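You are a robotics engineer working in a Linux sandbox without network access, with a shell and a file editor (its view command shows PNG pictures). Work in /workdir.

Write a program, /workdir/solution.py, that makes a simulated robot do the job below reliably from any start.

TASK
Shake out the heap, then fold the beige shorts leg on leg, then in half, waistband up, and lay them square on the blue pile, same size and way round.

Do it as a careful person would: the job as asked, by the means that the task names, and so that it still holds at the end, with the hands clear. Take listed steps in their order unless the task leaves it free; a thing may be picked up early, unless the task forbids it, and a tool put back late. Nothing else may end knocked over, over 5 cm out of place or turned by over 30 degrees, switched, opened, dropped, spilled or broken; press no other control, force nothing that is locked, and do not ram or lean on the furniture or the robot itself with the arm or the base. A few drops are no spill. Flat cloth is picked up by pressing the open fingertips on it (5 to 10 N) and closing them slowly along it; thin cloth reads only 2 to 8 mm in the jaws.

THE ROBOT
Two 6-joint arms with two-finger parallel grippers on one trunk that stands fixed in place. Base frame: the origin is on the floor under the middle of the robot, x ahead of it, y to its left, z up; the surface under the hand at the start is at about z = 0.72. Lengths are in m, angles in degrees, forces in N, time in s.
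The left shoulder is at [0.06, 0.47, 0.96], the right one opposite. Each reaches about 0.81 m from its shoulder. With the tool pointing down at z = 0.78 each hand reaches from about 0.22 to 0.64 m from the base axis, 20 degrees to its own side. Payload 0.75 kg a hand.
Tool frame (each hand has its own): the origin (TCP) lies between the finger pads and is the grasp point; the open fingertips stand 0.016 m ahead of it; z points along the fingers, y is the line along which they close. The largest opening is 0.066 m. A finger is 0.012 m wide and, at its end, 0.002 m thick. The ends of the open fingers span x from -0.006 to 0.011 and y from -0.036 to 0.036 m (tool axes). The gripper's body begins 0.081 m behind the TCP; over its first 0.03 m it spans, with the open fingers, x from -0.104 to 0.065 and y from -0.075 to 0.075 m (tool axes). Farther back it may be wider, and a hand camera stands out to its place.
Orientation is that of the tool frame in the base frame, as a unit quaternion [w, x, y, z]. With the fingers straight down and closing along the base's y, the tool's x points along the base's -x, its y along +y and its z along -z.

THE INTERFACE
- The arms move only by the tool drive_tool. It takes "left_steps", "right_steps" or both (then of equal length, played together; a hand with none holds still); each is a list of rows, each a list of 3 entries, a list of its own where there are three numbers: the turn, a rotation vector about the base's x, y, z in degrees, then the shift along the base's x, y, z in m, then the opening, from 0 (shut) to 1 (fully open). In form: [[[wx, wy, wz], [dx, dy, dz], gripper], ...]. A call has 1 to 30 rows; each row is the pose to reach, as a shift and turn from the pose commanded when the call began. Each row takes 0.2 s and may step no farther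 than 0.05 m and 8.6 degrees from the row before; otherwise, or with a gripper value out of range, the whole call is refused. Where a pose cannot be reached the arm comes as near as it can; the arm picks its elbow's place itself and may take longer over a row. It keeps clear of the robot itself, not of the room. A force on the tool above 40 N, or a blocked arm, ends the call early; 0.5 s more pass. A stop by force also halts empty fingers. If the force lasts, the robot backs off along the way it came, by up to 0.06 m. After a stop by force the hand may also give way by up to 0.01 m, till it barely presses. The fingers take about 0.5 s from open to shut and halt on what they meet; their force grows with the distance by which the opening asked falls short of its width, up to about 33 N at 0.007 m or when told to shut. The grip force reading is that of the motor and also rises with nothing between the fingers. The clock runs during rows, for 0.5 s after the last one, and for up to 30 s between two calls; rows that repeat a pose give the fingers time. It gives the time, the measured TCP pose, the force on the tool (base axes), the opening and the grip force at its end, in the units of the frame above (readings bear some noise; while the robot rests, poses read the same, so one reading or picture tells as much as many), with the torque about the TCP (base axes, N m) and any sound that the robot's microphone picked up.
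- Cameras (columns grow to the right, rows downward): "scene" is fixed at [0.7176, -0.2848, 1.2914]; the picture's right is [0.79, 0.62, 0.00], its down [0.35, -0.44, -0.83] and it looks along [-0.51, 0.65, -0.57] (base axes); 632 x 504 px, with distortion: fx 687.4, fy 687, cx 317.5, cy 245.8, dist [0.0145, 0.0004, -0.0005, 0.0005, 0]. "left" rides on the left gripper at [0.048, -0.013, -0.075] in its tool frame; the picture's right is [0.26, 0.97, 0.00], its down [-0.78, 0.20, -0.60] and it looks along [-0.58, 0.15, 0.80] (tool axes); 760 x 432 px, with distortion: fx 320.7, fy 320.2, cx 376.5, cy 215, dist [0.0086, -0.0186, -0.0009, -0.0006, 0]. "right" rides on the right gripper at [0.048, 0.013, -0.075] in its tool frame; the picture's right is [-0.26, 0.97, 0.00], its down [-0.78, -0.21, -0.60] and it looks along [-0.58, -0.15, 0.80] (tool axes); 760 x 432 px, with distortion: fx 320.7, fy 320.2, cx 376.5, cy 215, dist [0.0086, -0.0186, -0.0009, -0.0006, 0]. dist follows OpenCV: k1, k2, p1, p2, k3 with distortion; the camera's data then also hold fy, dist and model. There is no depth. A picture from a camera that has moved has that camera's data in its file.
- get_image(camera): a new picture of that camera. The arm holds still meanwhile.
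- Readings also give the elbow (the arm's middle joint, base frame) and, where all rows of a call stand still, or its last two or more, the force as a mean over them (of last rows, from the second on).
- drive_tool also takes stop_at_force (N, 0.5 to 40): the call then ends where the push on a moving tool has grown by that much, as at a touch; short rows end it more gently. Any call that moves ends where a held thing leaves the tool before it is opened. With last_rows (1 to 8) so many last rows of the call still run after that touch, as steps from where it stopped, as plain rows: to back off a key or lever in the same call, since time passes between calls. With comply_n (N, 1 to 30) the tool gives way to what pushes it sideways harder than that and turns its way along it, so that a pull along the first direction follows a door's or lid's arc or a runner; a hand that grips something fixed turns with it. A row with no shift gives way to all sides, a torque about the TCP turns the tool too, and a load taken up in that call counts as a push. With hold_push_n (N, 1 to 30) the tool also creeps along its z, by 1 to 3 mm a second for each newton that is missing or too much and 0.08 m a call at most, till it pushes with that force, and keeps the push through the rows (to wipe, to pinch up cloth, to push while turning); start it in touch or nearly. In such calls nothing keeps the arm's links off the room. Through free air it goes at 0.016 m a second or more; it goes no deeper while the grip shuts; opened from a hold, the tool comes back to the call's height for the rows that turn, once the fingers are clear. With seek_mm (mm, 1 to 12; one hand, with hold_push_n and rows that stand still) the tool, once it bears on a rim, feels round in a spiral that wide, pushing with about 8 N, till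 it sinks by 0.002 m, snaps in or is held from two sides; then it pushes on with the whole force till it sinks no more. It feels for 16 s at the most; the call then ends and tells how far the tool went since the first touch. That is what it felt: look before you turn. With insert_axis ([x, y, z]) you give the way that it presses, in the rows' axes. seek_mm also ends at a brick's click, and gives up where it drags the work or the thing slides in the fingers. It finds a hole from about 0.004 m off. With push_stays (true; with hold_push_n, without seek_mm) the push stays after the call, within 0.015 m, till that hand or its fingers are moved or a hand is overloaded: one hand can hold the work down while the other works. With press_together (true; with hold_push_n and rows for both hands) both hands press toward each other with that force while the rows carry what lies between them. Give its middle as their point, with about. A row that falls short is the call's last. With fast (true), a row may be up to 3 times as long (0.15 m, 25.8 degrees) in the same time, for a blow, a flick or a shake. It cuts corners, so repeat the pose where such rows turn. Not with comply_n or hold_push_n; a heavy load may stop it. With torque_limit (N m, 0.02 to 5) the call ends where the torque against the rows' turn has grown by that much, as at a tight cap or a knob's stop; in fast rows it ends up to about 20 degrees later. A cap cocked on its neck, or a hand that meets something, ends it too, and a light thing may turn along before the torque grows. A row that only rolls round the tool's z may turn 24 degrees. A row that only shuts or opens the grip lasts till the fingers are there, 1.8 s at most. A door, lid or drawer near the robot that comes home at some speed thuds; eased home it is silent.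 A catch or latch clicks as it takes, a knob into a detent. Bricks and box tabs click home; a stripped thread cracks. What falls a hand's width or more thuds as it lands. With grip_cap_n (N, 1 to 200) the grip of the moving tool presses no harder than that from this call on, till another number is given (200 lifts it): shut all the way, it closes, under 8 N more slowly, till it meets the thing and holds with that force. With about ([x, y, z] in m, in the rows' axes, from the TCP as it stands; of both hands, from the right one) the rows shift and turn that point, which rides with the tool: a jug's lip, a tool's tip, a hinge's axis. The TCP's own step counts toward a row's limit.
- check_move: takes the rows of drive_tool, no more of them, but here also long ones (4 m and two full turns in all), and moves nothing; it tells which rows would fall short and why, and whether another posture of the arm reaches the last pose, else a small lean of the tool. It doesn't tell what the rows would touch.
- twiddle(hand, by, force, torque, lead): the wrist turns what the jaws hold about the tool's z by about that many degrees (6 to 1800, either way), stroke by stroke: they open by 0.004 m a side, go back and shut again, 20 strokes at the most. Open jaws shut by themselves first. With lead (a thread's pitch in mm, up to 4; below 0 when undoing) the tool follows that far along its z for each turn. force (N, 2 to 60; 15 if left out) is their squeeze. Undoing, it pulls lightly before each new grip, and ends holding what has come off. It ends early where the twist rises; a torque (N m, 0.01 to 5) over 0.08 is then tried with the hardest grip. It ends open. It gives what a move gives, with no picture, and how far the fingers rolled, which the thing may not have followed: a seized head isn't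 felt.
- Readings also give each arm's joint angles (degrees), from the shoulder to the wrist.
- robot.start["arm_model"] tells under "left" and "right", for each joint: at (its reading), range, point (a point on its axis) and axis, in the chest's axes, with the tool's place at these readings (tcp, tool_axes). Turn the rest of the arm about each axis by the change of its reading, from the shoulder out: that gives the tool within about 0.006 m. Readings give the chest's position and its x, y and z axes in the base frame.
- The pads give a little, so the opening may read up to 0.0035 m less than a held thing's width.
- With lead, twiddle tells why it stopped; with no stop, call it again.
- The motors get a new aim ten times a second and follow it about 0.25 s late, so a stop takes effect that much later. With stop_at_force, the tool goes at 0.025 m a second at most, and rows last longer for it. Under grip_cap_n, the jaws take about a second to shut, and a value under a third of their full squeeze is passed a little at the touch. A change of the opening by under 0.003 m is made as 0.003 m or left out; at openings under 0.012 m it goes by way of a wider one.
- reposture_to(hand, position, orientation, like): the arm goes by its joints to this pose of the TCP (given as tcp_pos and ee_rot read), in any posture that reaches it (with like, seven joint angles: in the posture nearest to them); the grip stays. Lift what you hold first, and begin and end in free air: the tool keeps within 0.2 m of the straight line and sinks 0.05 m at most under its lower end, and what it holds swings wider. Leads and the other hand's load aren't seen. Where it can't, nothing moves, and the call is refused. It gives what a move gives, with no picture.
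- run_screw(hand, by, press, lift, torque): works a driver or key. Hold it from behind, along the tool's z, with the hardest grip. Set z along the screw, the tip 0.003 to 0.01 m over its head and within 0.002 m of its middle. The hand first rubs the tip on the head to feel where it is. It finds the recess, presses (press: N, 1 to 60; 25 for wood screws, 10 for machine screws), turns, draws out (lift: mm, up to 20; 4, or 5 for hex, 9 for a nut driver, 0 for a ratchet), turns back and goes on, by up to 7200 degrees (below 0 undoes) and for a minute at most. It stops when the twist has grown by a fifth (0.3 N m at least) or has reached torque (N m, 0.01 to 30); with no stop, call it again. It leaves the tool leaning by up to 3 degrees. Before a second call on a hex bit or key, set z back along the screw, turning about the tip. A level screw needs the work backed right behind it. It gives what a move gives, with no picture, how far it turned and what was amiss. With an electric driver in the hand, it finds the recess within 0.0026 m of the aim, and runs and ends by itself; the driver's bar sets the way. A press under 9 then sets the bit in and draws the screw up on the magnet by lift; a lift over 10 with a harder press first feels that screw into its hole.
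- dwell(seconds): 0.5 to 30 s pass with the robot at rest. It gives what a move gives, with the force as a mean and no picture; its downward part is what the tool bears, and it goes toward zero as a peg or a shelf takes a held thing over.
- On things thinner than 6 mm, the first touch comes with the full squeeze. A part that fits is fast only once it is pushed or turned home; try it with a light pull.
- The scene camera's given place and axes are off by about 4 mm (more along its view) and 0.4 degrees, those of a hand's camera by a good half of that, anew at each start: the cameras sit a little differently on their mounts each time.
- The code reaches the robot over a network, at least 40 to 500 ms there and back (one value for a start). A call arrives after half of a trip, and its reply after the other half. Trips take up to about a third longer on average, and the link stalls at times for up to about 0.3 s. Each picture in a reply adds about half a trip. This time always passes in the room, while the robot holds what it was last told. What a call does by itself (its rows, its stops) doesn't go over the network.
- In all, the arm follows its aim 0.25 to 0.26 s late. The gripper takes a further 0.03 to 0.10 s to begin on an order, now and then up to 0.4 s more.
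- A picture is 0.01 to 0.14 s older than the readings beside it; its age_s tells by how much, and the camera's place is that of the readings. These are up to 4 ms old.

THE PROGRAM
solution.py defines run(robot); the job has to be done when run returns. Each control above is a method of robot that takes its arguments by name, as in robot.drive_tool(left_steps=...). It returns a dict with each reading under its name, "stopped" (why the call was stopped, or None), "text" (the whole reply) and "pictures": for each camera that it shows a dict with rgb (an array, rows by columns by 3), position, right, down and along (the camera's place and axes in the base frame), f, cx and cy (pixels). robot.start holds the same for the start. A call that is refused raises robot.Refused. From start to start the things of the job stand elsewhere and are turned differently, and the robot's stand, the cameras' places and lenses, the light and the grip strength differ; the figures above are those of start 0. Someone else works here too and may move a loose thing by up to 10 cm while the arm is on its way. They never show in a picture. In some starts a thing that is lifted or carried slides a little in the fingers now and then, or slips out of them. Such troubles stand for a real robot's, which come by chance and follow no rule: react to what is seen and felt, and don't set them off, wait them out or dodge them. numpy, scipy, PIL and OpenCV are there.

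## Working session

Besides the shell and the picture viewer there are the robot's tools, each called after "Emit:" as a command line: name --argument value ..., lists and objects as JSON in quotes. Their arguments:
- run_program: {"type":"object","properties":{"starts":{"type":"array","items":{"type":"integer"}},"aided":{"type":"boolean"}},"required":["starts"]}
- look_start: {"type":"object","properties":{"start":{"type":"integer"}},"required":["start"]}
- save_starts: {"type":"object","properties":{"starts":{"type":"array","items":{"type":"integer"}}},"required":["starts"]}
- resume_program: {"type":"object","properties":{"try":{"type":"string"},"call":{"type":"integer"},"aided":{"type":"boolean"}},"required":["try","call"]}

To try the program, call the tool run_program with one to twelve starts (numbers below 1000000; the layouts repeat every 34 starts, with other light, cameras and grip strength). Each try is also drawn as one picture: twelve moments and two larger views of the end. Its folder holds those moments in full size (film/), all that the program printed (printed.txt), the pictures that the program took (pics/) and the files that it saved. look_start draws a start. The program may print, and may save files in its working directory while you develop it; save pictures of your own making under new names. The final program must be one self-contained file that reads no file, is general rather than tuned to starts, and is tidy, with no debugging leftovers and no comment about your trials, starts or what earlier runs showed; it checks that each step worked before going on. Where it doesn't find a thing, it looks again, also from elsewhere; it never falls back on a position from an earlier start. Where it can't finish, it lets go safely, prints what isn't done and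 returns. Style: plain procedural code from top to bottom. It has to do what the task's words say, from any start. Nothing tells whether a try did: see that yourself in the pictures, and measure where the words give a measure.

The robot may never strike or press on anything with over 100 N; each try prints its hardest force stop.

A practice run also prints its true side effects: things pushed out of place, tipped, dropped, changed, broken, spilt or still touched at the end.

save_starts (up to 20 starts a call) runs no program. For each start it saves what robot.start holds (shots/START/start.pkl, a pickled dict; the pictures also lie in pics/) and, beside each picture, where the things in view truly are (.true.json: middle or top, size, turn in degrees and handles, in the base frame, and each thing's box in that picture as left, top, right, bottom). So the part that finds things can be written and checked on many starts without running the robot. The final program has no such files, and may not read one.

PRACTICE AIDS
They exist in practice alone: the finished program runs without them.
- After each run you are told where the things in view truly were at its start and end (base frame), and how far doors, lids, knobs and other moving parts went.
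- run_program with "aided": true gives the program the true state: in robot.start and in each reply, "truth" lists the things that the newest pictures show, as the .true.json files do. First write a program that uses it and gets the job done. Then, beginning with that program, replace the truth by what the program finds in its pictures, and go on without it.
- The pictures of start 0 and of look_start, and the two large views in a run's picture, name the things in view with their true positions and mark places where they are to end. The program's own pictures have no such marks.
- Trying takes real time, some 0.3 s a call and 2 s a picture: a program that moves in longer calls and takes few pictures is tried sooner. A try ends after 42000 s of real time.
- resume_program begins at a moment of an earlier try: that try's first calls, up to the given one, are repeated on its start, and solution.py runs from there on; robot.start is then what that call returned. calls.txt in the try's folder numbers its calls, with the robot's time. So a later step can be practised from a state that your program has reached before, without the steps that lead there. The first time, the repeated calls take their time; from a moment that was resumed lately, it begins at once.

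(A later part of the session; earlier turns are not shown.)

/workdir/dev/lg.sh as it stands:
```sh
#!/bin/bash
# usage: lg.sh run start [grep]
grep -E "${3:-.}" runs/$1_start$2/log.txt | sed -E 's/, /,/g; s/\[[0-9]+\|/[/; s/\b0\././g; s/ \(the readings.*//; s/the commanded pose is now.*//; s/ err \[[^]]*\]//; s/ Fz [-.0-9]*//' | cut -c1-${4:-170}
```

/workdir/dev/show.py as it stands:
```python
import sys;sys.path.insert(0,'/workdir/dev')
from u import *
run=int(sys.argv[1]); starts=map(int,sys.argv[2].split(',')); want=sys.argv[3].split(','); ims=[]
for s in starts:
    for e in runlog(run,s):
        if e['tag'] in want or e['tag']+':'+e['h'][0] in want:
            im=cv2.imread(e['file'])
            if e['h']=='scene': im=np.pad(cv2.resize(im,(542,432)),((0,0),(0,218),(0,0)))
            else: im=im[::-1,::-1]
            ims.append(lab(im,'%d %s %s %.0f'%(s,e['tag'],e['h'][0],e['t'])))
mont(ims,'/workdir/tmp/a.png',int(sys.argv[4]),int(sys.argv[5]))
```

```bash
cd /workdir; for s in 0 1 6 8 12 14 10 21 3 5 17 27; do echo "== $s"; dev/lg.sh 012 $s 'STOP|WRONG|FAILED|no tool|TRUTH (hang|fan)' 190 | uniq -f1 | sed -E 's/ neck.*//'; done
```

```text
== 0
[33.2]   TRUTH hang [[.471,.218,.969],[.272,.256,.775],[.375,.104,1.095],[.406,.208,1.412]]
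[41.5]   TRUTH fan [[.375,.092,.721],[.277,.313,.722],[.356,.043,.769],[.475,.331,.81]]
== 1
[35.8]   TRUTH hang [[.46,.198,.969],[.326,.206,.767],[.324,.157,1.089],[.389,.244,1.411]]
[44.1]   TRUTH fan [[.34,.136,.721],[.192,.426,.722],[.374,.045,.756],[.454,.363,.81]]
== 6
[48.0]   TRUTH hang [[.452,.338,.965],[.367,.185,.77],[.451,.185,1.097],[.389,.283,1.418]]
[56.0]   TRUTH fan [[.378,.235,.721],[.267,.375,.722],[.394,.083,.744],[.453,.397,.817]]
[80.1] STOPPED None [('right','row 6 (row 6: the arm is stretched; short by .03 m and 1.0 degrees)')]
== 8
[32.8]   TRUTH hang [[.415,.241,.961],[.343,.094,.766],[.465,.108,1.083],[.401,.168,1.404]]
[41.2]   TRUTH fan [[.382,.183,.727],[.321,.228,.722],[.382,.023,.724],[.461,.292,.802]]
[41.2] VISION WRONG [.304,-.029]
[42.7]   TRUTH fan [[.382,.183,.727],[.321,.228,.722],[.382,.023,.724],[.461,.292,.802]]
[42.7] VISION WRONG [.304,-.03]
[49.4]   TRUTH hang [[.438,.228,.975],[.408,.089,.774],[.474,.122,1.093],[.396,.178,1.403]]
[57.7]   TRUTH fan [[.374,.14,.726],[.331,.188,.722],[.374,.003,.725],[.455,.29,.801]]
[57.7] VISION WRONG [.288,-.039]
[112.7] STOPPED stopped in row 4 (left hand): the force on the tool passed its limit at 43 N
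== 12
[34.0]   TRUTH hang [[.426,.246,.968],[.344,.101,.772],[.48,.135,1.093],[.402,.182,1.407]]
[42.2]   TRUTH fan [[.367,.164,.73],[.306,.252,.73],[.411,.042,.725],[.463,.294,.803]]
[43.7]   TRUTH fan [[.367,.164,.73],[.306,.252,.73],[.411,.042,.725],[.463,.294,.803]]
[50.7]   TRUTH hang [[.434,.208,.97],[.424,.094,.779],[.465,.121,1.098],[.399,.18,1.406]]
[59.0]   TRUTH fan [[.364,.181,.743],[.324,.231,.726],[.417,.048,.725],[.455,.295,.806]]
[67.2]   TRUTH hang [[.453,.21,.963],[.383,.096,.77],[.461,.116,1.097],[.401,.181,1.413]]
[75.7]   TRUTH fan [[.372,.129,.721],[.258,.279,.73],[.366,.02,.726],[.469,.292,.807]]
== 14
[37.5]   TRUTH hang [[.472,.262,.962],[.28,.201,.766],[.457,.122,1.091],[.419,.233,1.401]]
[46.0]   TRUTH fan [[.411,.159,.721],[.197,.355,.722],[.35,.048,.752],[.468,.346,.797]]
[54.9]   TRUTH hang [[.447,.248,.953],[.316,.125,.766],[.445,.129,1.085],[.41,.228,1.39]]
[63.5]   TRUTH fan [[.363,.21,.721],[.265,.305,.722],[.369,.053,.724],[.458,.346,.792]]
[63.5] VISION WRONG [.405,.072]
[65.0]   TRUTH fan [[.363,.21,.721],[.265,.305,.722],[.369,.053,.724],[.458,.346,.792]]
[65.0] VISION WRONG [.405,.072]
[72.3]   TRUTH hang [[.458,.238,.955],[.291,.167,.761],[.454,.115,1.088],[.411,.226,1.4]]
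[81.0]   TRUTH fan [[.365,.14,.722],[.192,.353,.656],[.326,.052,.754],[.471,.334,.801]]
== 10
[36.5]   TRUTH hang [[.434,.248,.959],[.334,.232,.767],[.519,.177,1.106],[.424,.2,1.398]]
[45.0]   TRUTH fan [[.401,.126,.723],[.185,.294,.665],[.406,.074,.724],[.476,.304,.791]]
[46.5]   TRUTH fan [[.401,.126,.723],[.185,.294,.665],[.406,.074,.724],[.476,.304,.791]]
[53.5]   TRUTH hang [[.407,.245,.952],[.307,.239,.768],[.494,.192,1.097],[.418,.198,1.389]]
[61.9]   TRUTH fan [[.389,.158,.724],[.19,.295,.653],[.387,.106,.723],[.462,.307,.785]]
[61.9] VISION WRONG [.349,.044]
[63.4]   TRUTH fan [[.389,.158,.724],[.19,.295,.653],[.387,.106,.723],[.462,.307,.786]]
[63.4] VISION WRONG [.346,.044]
[70.5]   TRUTH hang [[.416,.254,.952],[.342,.258,.763],[.489,.157,1.095],[.409,.19,1.397]]
[78.9]   TRUTH fan [[.414,.133,.724],[.178,.339,.719],[.396,.08,.724],[.483,.287,.799]]
[80.4]   TRUTH fan [[.414,.133,.724],[.178,.339,.719],[.396,.08,.724],[.484,.287,.799]]
== 21
[43.3]   TRUTH hang [[.436,.323,.963],[.333,.161,.768],[.488,.197,1.096],[.386,.263,1.413]]
[51.0]   TRUTH fan [[.412,.223,.721],[.298,.355,.722],[.338,.08,.752],[.46,.385,.816]]
[55.6]   TRUTH fan [[.412,.222,.721],[.298,.355,.722],[.338,.08,.752],[.461,.385,.816]]
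[64.0]   TRUTH hang [[.424,.33,.969],[.367,.202,.773],[.488,.238,1.099],[.393,.276,1.415]]
[71.6]   TRUTH fan [[.398,.246,.721],[.316,.307,.722],[.362,.086,.739],[.461,.385,.812]]
[93.3] STOPPED None [('right',"row 6 (row 6: the arm can't take that pose from this posture; short by .04 m and 1.0 degrees)")]
== 3
[33.6]   TRUTH hang [[.416,.199,.972],[.302,.083,.772],[.435,.054,1.085],[.392,.134,1.407]]
[42.1]   TRUTH fan [[.378,.064,.721],[.327,.191,.722],[.342,-.042,.746],[.456,.264,.799]]
[50.6]   TRUTH hang [[.44,.165,.978],[.412,.052,.779],[.445,.068,1.088],[.392,.131,1.404]]
[59.1]   TRUTH fan [[.375,.098,.721],[.279,.189,.722],[.358,-.038,.748],[.45,.264,.796]]
[59.1] VISION WRONG [.331,-.058]
[60.7]   TRUTH fan [[.375,.098,.721],[.279,.189,.722],[.358,-.038,.748],[.45,.264,.796]]
[60.7] VISION WRONG [.328,-.056]
[67.9]   TRUTH hang [[.442,.133,.964],[.38,.076,.76],[.398,.046,1.081],[.391,.134,1.405]]
[76.4]   TRUTH fan [[.358,.058,.721],[.308,.24,.722],[.313,-.029,.754],[.46,.266,.8]]
[135.0] STACK FAILED
[145.9] STOPPED None [('right',"row 3 (row 3: the arm would meet the robot's body; short by .014 m and .0 degrees)")]
[146.9] STOPPED stopped in row 3 (right hand): the force on the tool passed its limit at 49 N
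[151.6] STACK FAILED
[158.1] no tool {'left': array([.288,.018]),'right': array([ .247,-.109])}
== 5
[34.1]   TRUTH hang [[.385,.226,.957],[.408,.045,.765],[.474,.091,1.076],[.394,.15,1.395]]
[42.5]   TRUTH fan [[.327,.158,.731],[.255,.248,.721],[.438,.071,.721],[.452,.258,.802]]
[44.1]   TRUTH fan [[.327,.158,.731],[.255,.248,.721],[.438,.071,.721],[.453,.258,.802]]
[44.1] VISION WRONG [.394,-.013]
[51.2]   TRUTH hang [[.406,.197,.966],[.455,.051,.775],[.486,.115,1.078],[.394,.144,1.398]]
[59.6]   TRUTH fan [[.326,.14,.734],[.344,.158,.721],[.427,.106,.722],[.456,.256,.804]]
[67.8]   TRUTH hang [[.428,.205,.95],[.404,.055,.763],[.484,.106,1.074],[.394,.148,1.393]]
[76.2]   TRUTH fan [[.354,.157,.721],[.253,.261,.728],[.385,.015,.721],[.455,.258,.796]]
== 17
[38.3]   TRUTH hang [[.367,.22,.947],[.471,.124,.764],[.505,.155,1.092],[.402,.147,1.398]]
[46.8]   TRUTH fan [[.286,.183,.727],[.338,.254,.763],[.449,.1,.731],[.459,.26,.798]]
[48.5] VISION WRONG [.254,-.012]
[55.8]   TRUTH hang [[.347,.205,.952],[.454,.109,.76],[.48,.165,1.079],[.4,.144,1.396]]
[64.5]   TRUTH fan [[.299,.164,.726],[.347,.237,.752],[.431,.078,.728],[.452,.262,.8]]
[66.2]   TRUTH fan [[.299,.164,.726],[.347,.237,.752],[.431,.078,.728],[.452,.262,.8]]
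[73.7]   TRUTH hang [[.401,.201,.949],[.445,.108,.764],[.497,.137,1.093],[.405,.144,1.405]]
[82.3]   TRUTH fan [[.326,.164,.733],[.32,.225,.726],[.416,.03,.721],[.468,.26,.798]]
[82.3] VISION WRONG [.346,-.018]
[84.0]   TRUTH fan [[.326,.164,.733],[.32,.225,.726],[.416,.03,.721],[.468,.26,.798]]
[84.0] VISION WRONG [.343,-.019]
== 27
[35.3]   TRUTH hang [[.368,.21,.964],[.301,.131,.766],[.493,.202,1.099],[.414,.18,1.398]]
[43.7]   TRUTH fan [[.389,.142,.721],[.224,.325,.722],[.399,.029,.721],[.481,.278,.798]]
[51.8]   TRUTH hang [[.409,.211,.961],[.291,.207,.766],[.506,.196,1.097],[.422,.178,1.39]]
[60.1]   TRUTH fan [[.363,.122,.721],[.23,.289,.722],[.388,.079,.722],[.465,.284,.797]]
[60.1] VISION WRONG [.301,-.005]
[61.5]   TRUTH fan [[.363,.122,.721],[.23,.289,.722],[.388,.079,.722],[.465,.284,.797]]
[61.5] VISION WRONG [.301,-.006]
[68.1]   TRUTH hang [[.392,.25,.96],[.319,.23,.755],[.489,.207,1.089],[.406,.184,1.395]]
[76.4]   TRUTH fan [[.349,.174,.733],[.251,.293,.723],[.38,.054,.721],[.482,.261,.809]]
[76.4] VISION WRONG [.288,-.002]
[77.8]   TRUTH fan [[.349,.174,.733],[.251,.293,.723],[.38,.054,.721],[.482,.261,.809]]
[77.8] VISION WRONG [.29,-.003]
```

```bash
cd /workdir; dev/lg.sh 012 1 . 150 | grep -v -E "shake|  corner" | sed -E 's/ r \[/ [/'; python3 dev/show.py 12 0,1 flat:l,leg:l,stack:r,half:s,z:s,folded:l,carry:s,end:l 5 390
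```

```text
[.0] start 1 {'TILT': 12,'SPLAY': .05,'LIFT': .11}
[9.8] survey .135 [-.106,.359] [.406,.535,.275,.317,-3.066] [.0,.1,-.6,-1.4,-1.1,-2.5] [-.0,-.2,.2,-2.3,2.2,-.6]
[19.0]   TRUTH heap [[.457,.079,.721],[.448,.209,.721],[.343,.207,.726],[.318,.059,.722]] neck [.391,.165,.721] top .835 open .18  
[22.2] track [2.0,.0] .967
[23.4] low left [.33,.052,.767] [-.0,-.7,.1] w 48.1 g .0
[26.0] press left [.333,.049,.739] [.8,-.3,.1] w 47.3 g 1.0
[28.8] shut left [.334,.05,.739] [.8,-.2,.3] w 3.8 g 33.1
[30.4] lift left [.332,.057,.767] [-1.6,.6,-.2] w 4.1 g 14.4
[35.8]   TRUTH hang [[.46,.198,.969],[.326,.206,.767],[.324,.157,1.089],[.389,.244,1.411]] neck [.366,.166,1.24] top 1.417 open .13  
[44.1]   TRUTH fan [[.34,.136,.721],[.192,.426,.722],[.374,.045,.756],[.454,.363,.81]] neck [.447,.18,.75] top .826 open .33  
[47.3] track [2.0,-2.0] .978
[48.5] low right [.374,.041,.765] [-1.2,.8,.0] w 66.1 g .0
[50.5] press right [.382,.055,.741] [-.2,-1.8,.1] w 65.8 g .0
[52.5] shut right [.37,.067,.741] [.2,-1.6,.6] w 9.0 g 21.1
[54.1] lift right [.36,.063,.759] [.7,.7,.1] w 8.4 g 19.6
[60.0]   TRUTH spread [[.371,.388,.84],[.363,-.021,.81],[.371,.006,1.277],[.364,.339,1.277]] neck [.423,.163,1.228] top 1.291 open .16  
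[69.5] flat [.287,.343] [.3,-.027] .962
[69.5]   TRUTH flat [[.73,.426,.722],[.67,-.007,.721],[.313,-.006,.733],[.3,.334,.744]] neck [.302,.149,.726] top .769 open .78  
[73.7] track [.0,.0] .783
[75.1] low left [.297,.326,.764] [.4,-.5,-.4] w 66.1 g .0
[77.1] press left [.298,.324,.739] [.7,.7,.2] w 66.1 g .2
[79.0] shut left [.315,.324,.742] [-.4,.0,.7] w 6.1 g 26.6
[80.6] lift left [.314,.328,.781] [-1.0,-.5,.5] w 3.8 g 12.3
[89.3]   TRUTH leg [[.506,.378,.733],[.669,-.007,.721],[.31,-.018,.733],[.301,-.013,.743]] neck [.29,.137,.725] top .769 open .56  
[89.3] pinch {'STACK_BITE': .052,'SWEEP': .012,'PUSH': 9}
[89.3] leg [.291,.152] [.297,-.041] {'left': .018,'right': np.float64(.039943280331100964)}
[92.0] track [2.0,.0] .995
[92.0] track [-4.0,2.0] .941
[93.6] low left [.307,.147,.766] [.8,1.2,.0] w 66.1 g .0
[93.6] low right [.31,-.005,.757] [-1.0,-.6,-.0] w 65.5 g .0
[95.6] press left [.317,.136,.742] [-.8,-1.3,1.7] w 66.1 g .1
[95.6] press right [.316,.001,.741] [1.0,-1.3,-.7] w 65.3 g .0
[98.1] shut left [.327,.139,.742] [-.7,-.8,-.0] w 8.4 g 28.4
[98.1] shut right [.323,.003,.743] [.6,-1.4,-.5] w 8.1 g 20.6
[100.2] lift left [.326,.14,.78] [.2,-.1,-.1] w 7.0 g 12.3
[100.2] lift right [.323,-.003,.77] [-.1,.3,.0] w 5.8 g 13.3
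[101.3]   TRUTH stack [[.496,.37,.733],[.659,-.005,.721],[.319,-.018,.803],[.32,-.011,.819]] neck [.317,.135,.805] top .838 open .52  
[101.3]   TRUTH stack [[.496,.37,.733],[.659,-.005,.721],[.319,-.018,.803],[.319,-.011,.819]] neck [.317,.135,.805] top .838 open .52  
[106.5]   TRUTH half [[.492,.042,.881],[.396,.104,.816],[.404,.061,1.274],[.394,.059,1.288]] neck [.404,.184,1.314] top 1.334 open .09  
[110.1]   TRUTH z [[.478,-.027,.737],[.455,.069,.721],[.231,.025,.982],[.229,.031,.998]] neck [.23,.164,1.0] top 1.022 open .3  
[113.2] folded left [.468,.198,.753] [.3,.0,.4] w 6.4 g 12.3
[113.2] folded right [.469,.064,.753] [.1,-.7,-.2] w 5.8 g 13.5
[118.7] pile [.409,.532,.278,.309,-1.591] {'name': 'folded blue shorts','centre': [.401,.532,.752],'size': [.317,.278,.016],'yaw': -90.0,'tilt': 0,'fo
[122.0] folded [.4,.1,.287,.328,7.97]
[122.0]   TRUTH folded [[.483,-.028,.736],[.453,.069,.721],[.485,.044,.751],[.527,.059,.739]] neck [.499,.199,.741] top .765 open .3  [[.277,.244,.733
[125.4] track [-2.0,-2.0] .987
[126.5] low left [.378,.223,.764] [-1.1,-.7,.0] w 65.8 g .0
[128.5] press left [.38,.219,.743] [1.4,-1.2,.1] w 66.1 g .4
[130.9] shut left [.379,.206,.744] [.2,-.3,.1] w 7.0 g 19.4
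[132.5] lift left [.371,.207,.773] [-1.2,1.0,.3] w 6.1 g 16.8
[134.9]   TRUTH carry [[.509,.208,.736],[.478,.307,.722],[.515,.291,.747],[.549,.33,.734]] neck [.439,.374,.76] top .849 open .22  
[134.9]   TRUTH carry [[.509,.209,.736],[.478,.307,.722],[.515,.29,.747],[.549,.33,.734]] neck [.439,.374,.76] top .848 open .22  
[137.2] placed left [.402,.644,.792] [-.7,.5,1.3] w 6.4 g 17.3
[143.7]   TRUTH end [[.541,.434,.74],[.505,.464,.761],[.547,.52,.794],[.564,.531,.753]] neck [.439,.574,.763] top .814 open .24  [[.312,.65,.774],[.38
```

View /workdir/tmp/a.png

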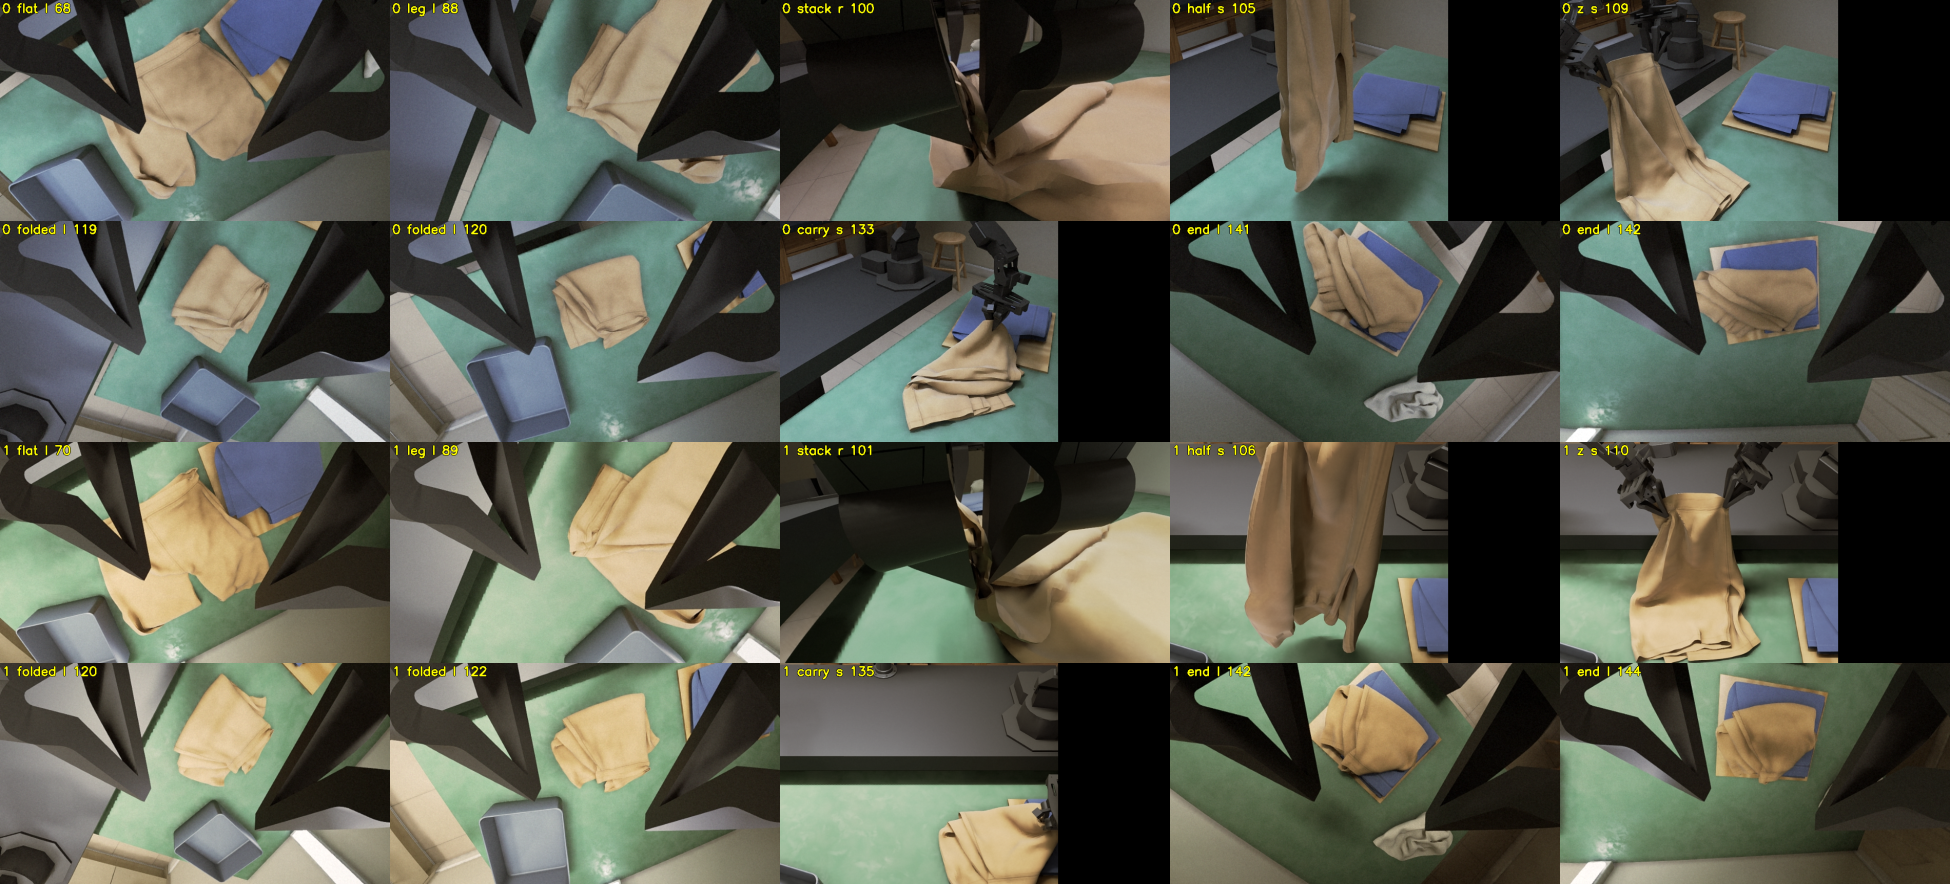

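```bash
cd /workdir; ls; ls dev runs | head -100; wc -l dev/*.py; cat dev/a_arm.py
```

```text
__pycache__
dev
mont.py
pics
runs
shots
solution.py
start0
tmp
dev:
a_arm.py
a_arm_old.py
b_see.py
build.sh
c_find.py
cal.py
d_job.py
devlib.py
e1.py
e2.py
e3.py
e4.py
e5.py
e6.py
e7.py
e8.py
fitk.py
ids.py
lay.py
lg.sh
lib0.py
lib1.py
lib2.py
mock.py
show.py
t_base.py
t_cal.py
t_heap.py
t_x.py
u.py

runs:
002_start1
004_start0
005_start0
006_start0
006_start1
006_start12
007_start0
007_start1
007_start10
007_start12
007_start14
007_start18
007_start26
007_start27
007_start3
007_start31
007_start4
007_start8
008_start0
008_start1
008_start10
008_start12
008_start14
008_start18
008_start26
008_start27
008_start3
008_start31
008_start4
008_start8
009_start0
009_start1
009_start10
009_start12
009_start14
009_start17
009_start21
009_start27
009_start3
009_start5
009_start6
009_start8
010_start8
011_start27
012_start0
012_start1
012_start10
012_start12
012_start14
012_start17
012_start21
012_start27
012_start3
012_start5
012_start6
012_start8
   194 dev/a_arm.py
   151 dev/a_arm_old.py
   265 dev/b_see.py
    97 dev/c_find.py
    64 dev/cal.py
   387 dev/d_job.py
    36 dev/devlib.py
    17 dev/e1.py
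    12 dev/e2.py
    28 dev/e3.py
    52 dev/e4.py
    49 dev/e5.py
   134 dev/e6.py
     9 dev/e7.py
    13 dev/e8.py
    28 dev/fitk.py
     4 dev/ids.py
    19 dev/lay.py
    76 dev/lib0.py
    53 dev/lib1.py
    45 dev/lib2.py
    52 dev/mock.py
    11 dev/show.py
    28 dev/t_base.py
    27 dev/t_cal.py
    12 dev/t_heap.py
     5 dev/t_x.py
    38 dev/u.py
  1906 total
import cv2
import numpy as np
from scipy.interpolate import CubicHermiteSpline
from scipy.optimize import least_squares
from scipy.spatial.transform import Rotation as Rot

HANDS = ('left', 'right')
SIDE = {'left': 1, 'right': -1}
OTHER = {'left': 'right', 'right': 'left'}
SHOULDER = {h: np.array([0.06, 0.47 * SIDE[h], 0.96]) for h in HANDS}
UPPER_ARM, FOREARM, HAND, ELBOW_OFFSET = 0.3059, 0.30, 0.20, 11.3
TIP_DEPTH, GRIP_DEPTH, HALF_OPENING = 0.016, 0.012, 0.033
DOWN = Rot.from_quat([0, 1, 0, 0])
TABLE = 0.72
BOARD_THICKNESS, PILE_HEIGHT, CLUTTER_HEIGHT = 0.008, 0.04, 0.09
UP = np.array([0.0, 0.0, 1.0])
CELL, MAP_ORIGIN, MAP_SHAPE = 0.002, np.array([0.08, -0.7]), (880, 480)
GREEN, TAN, BLUE, GREY_BLUE, HIDDEN = 1, 2, 3, 4, 5
SURVEY_POSES = ((0.35, 0.4, 1.12, 15, -80), (0.32, 0.22, 1.15, 5, 0), (0.35, 0.42, 1.12, 15, 80),
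                (0.42, 0.48, 1.15, 30, 165), (0.42, 0.15, 1.13, 38, 165))
SWING, NEAREST = 40, 0.245
PUSH, SQUEEZE = 9, 14
BITE, STACK_BITE, SIDE_BITE, SWEEP = 0.04, 0.045, 0.05, 0.025
INSET, STACK_INSET = 0.018, 0.026
WAIST_SPAN, OPEN_ENOUGH = 0.335, 0.8
FAN_YAWS = (-150, -120, -180)
TILT, SPLAY, LANE, TRAIL, LIFT = 10, 0.04, 0.0, 0.18, 0.12

S = {}


# ---------------------------------------------------------------- geometry

def wrap(angle):
    return (angle + 180) % 360 - 180


def heading(v):
    return np.degrees(np.arctan2(v[1], v[0]))


def towards(angle):
    return np.array([np.cos(np.radians(angle)), np.sin(np.radians(angle))])


def unit(v):
    return np.asarray(v, float) / (np.linalg.norm(v, axis=-1, keepdims=True) + 1e-12)


def at(xy, z):
    return np.array([xy[0], xy[1], z], float)


def turn_z(angle):
    return Rot.from_euler('z', angle, degrees=True)


def orient(yaw, lean=0, lean_to=0):
    """Tool pointing down, its -x along yaw, then tipped so that it points towards lean_to."""
    return Rot.from_rotvec(np.radians(lean) * at(towards(lean_to - 90), 0)) * turn_z(yaw) * DOWN


def azimuth(h, p):
    return heading(np.asarray(p)[:2] - SHOULDER[h][:2])


def radial(h, p, lean=0, twist=0):
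    """Tool leaning outward in the plane of the arm."""
    return orient(azimuth(h, p) + twist, lean, azimuth(h, p))


def forward(h, q):
    """Tool position and rotation matrix from pan, lift, elbow, roll, pitch and twist."""
    upper, fore, wrist = Rot.from_euler('ZYZ', [[q[0], q[1] + ELBOW_OFFSET, 0], [q[0], q[1] + q[2], 0], q[3:]],
                                        degrees=True).as_matrix()
    tool = fore @ wrist
    return SHOULDER[h] + upper[:, 2] * UPPER_ARM + fore[:, 2] * FOREARM + tool[:, 2] * HAND, tool


def inverse(h, p, tool):
    """The joint angles of a pose, and the wrist's place as seen from the shoulder."""
    wrist = np.asarray(p) - HAND * tool.apply(UP) - SHOULDER[h]
    d = np.clip(np.linalg.norm(wrist), 0.1, 0.6)
    bend = 180 - np.degrees(np.arccos((UPPER_ARM ** 2 + FOREARM ** 2 - d * d) / (2 * UPPER_ARM * FOREARM)))
    lift = np.degrees(np.arctan2(np.hypot(*wrist[:2]), wrist[2])
                      - np.arccos((UPPER_ARM ** 2 + d * d - FOREARM ** 2) / (2 * UPPER_ARM * d)))
    fore = Rot.from_euler('ZY', [heading(wrist), lift + bend], degrees=True)
    roll, pitch, twist = (fore.inv() * tool).as_euler('ZYZ', degrees=True)
    if abs(roll) > 100:
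        roll, pitch, twist = wrap(roll + 180), -pitch, wrap(twist + 180)
    return np.array([heading(wrist), lift - ELBOW_OFFSET, bend + ELBOW_OFFSET, roll, pitch, twist]), wrist


def reachable(h, p, tool, spare=0.0):
    """Whether the arm takes this pose with some room left in every joint."""
    q, wrist = inverse(h, p, tool)
    _, lift, _, roll, pitch, twist = q - S['fit'][h][6:]
    out = np.hypot(*wrist[:2]) + spare
    return (0.13 < np.hypot(out, wrist[2]) < 0.592 and out > 0.08 and lift < 68
            and abs(roll) < 85 and -100 < pitch < 120 and abs(twist) < 168)


def reach_pose(h, tip, yaw, least_lean=0):
    """Pose with the fingertips at tip and the least outward lean; tip is drawn in if no lean reaches it."""
    tip = np.array(tip, float)
    twist = np.clip(yaw - azimuth(h, tip), -160, 160)
    for _ in range(60):
        for lean in range(least_lean, max(least_lean, 45 if tip[2] < 0.83 else 90) + 1, 3):
            tool = radial(h, tip, lean, twist)
            p = tip - GRIP_DEPTH * tool.apply(UP)
            if reachable(h, p, tool, 0.012):
                return p, tool
        tip[:2] -= 0.008 * towards(azimuth(h, tip))
    return p, tool


def with_errors(h, p, tool, sign):
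    """A pose as read turned into the true one (sign 1), or the other way round (sign -1)."""
    q = inverse(h, p, tool)[0]
    before, after = forward(h, q), forward(h, q + sign * S['fit'][h][6:])
    return [p + after[0] - before[0], Rot.from_matrix(after[1] @ before[1].T) * tool]


# ---------------------------------------------------------------- moving

def reading(h):
    w, x, y, z = S['reply'][h + '_ee_rot']
    return [np.array(S['reply'][h + '_tcp_pos']), Rot.from_quat([x, y, z, w])]


def measured(h):
    return with_errors(h, *reading(h), 1)


def fingertip(h):
    p, tool = measured(h)
    return p + GRIP_DEPTH * tool.apply(UP)


def between(h, a, b, s, by_joints):
    """Pose part way from a to b, either by the joints or straight with the tool turning along with the arm."""
    grip = a[2] + (b[2] - a[2]) * s
    if by_joints:
        ends = [inverse(h, *e[:2])[0] for e in (a, b)]
        p, axes = forward(h, ends[0] + (ends[1] - ends[0]) * s)
        return [p, Rot.from_matrix(axes), grip]
    ends = [(turn_z(-azimuth(h, e[0])) * e[1] * DOWN.inv()).as_euler('YXZ') for e in (a, b)]
    p = a[0] + (b[0] - a[0]) * s
    return [p, turn_z(azimuth(h, p)) * Rot.from_euler('YXZ', ends[0] + (ends[1] - ends[0]) * s) * DOWN, grip]


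def row_sizes(paths):
    return np.array([(np.linalg.norm(a[0] - b[0]), np.degrees((a[1] * b[1].inv()).magnitude()))
                     for rows in paths for a, b in zip(rows, rows[1:])])


def way(p=None, tool=None, grip=None, step=0.048, rows=1, by_joints=False):
    """A waypoint; what is left out stays as it is. step is the longest row, rows their least number."""
    return {'pose': [None if p is None else np.array(p, float), tool, grip], 'step': step, 'rows': rows,
            'by_joints': by_joints}


def move(ways, hold=0, **options):
    """Drives each hand through its waypoints, all in step. False if the robot stopped early."""
    path = {h: [S['sent'][h][:2] + S[h][2:]] for h in ways}
    for points in zip(*ways.values()):
        goal, n = {}, 1
        for h, w in zip(ways, points):
            pose = [old if new is None else new for old, new in zip(S[h], w['pose'])]
            n = max(n, w['rows'], int(np.ceil(np.linalg.norm(pose[0] - S[h][0]) / w['step'] - 1e-6)))
            S[h], goal[h] = pose, with_errors(h, *pose[:2], -1) + pose[2:]
        while True:
            part = {h: [between(h, path[h][-1], goal[h], i / n, w['by_joints']) for i in range(n + 1)]
                    for h, w in zip(ways, points)}
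            if (row_sizes(part.values()) < [0.14, 24]).all():
                break
            n += 1
        for h in ways:
            path[h] += part[h][1:]
    path = {h: rows + rows[-1:] * hold for h, rows in path.items()}
    if (row_sizes(path.values()) > [0.0498, 8.5]).any():
        options['fast'] = True
    for first in range(1, len(next(iter(path.values()))), 30):
        steps = {h + '_steps': [[np.degrees((r[1] * rows[first - 1][1].inv()).as_rotvec()).round(4).tolist(),
                                 (r[0] - rows[first - 1][0]).round(6).tolist(), float(np.clip(r[2], 0, 1))]
                                for r in rows[first:first + 30]] for h, rows in path.items()}
        reply = S['reply'] = S['robot'].drive_tool(**steps, **options)
        if reply['stopped'] or any('reach' in key for key in reply):
            note('STOPPED', reply['stopped'], [(key[:5], reply[key]) for key in reply if 'reach' in key])  # DEV
            for h in ways:
                S[h], S['sent'][h] = measured(h) + S[h][2:], reading(h)
            return False
    S['sent'].update({h: rows[-1] for h, rows in path.items()})
    return True
```

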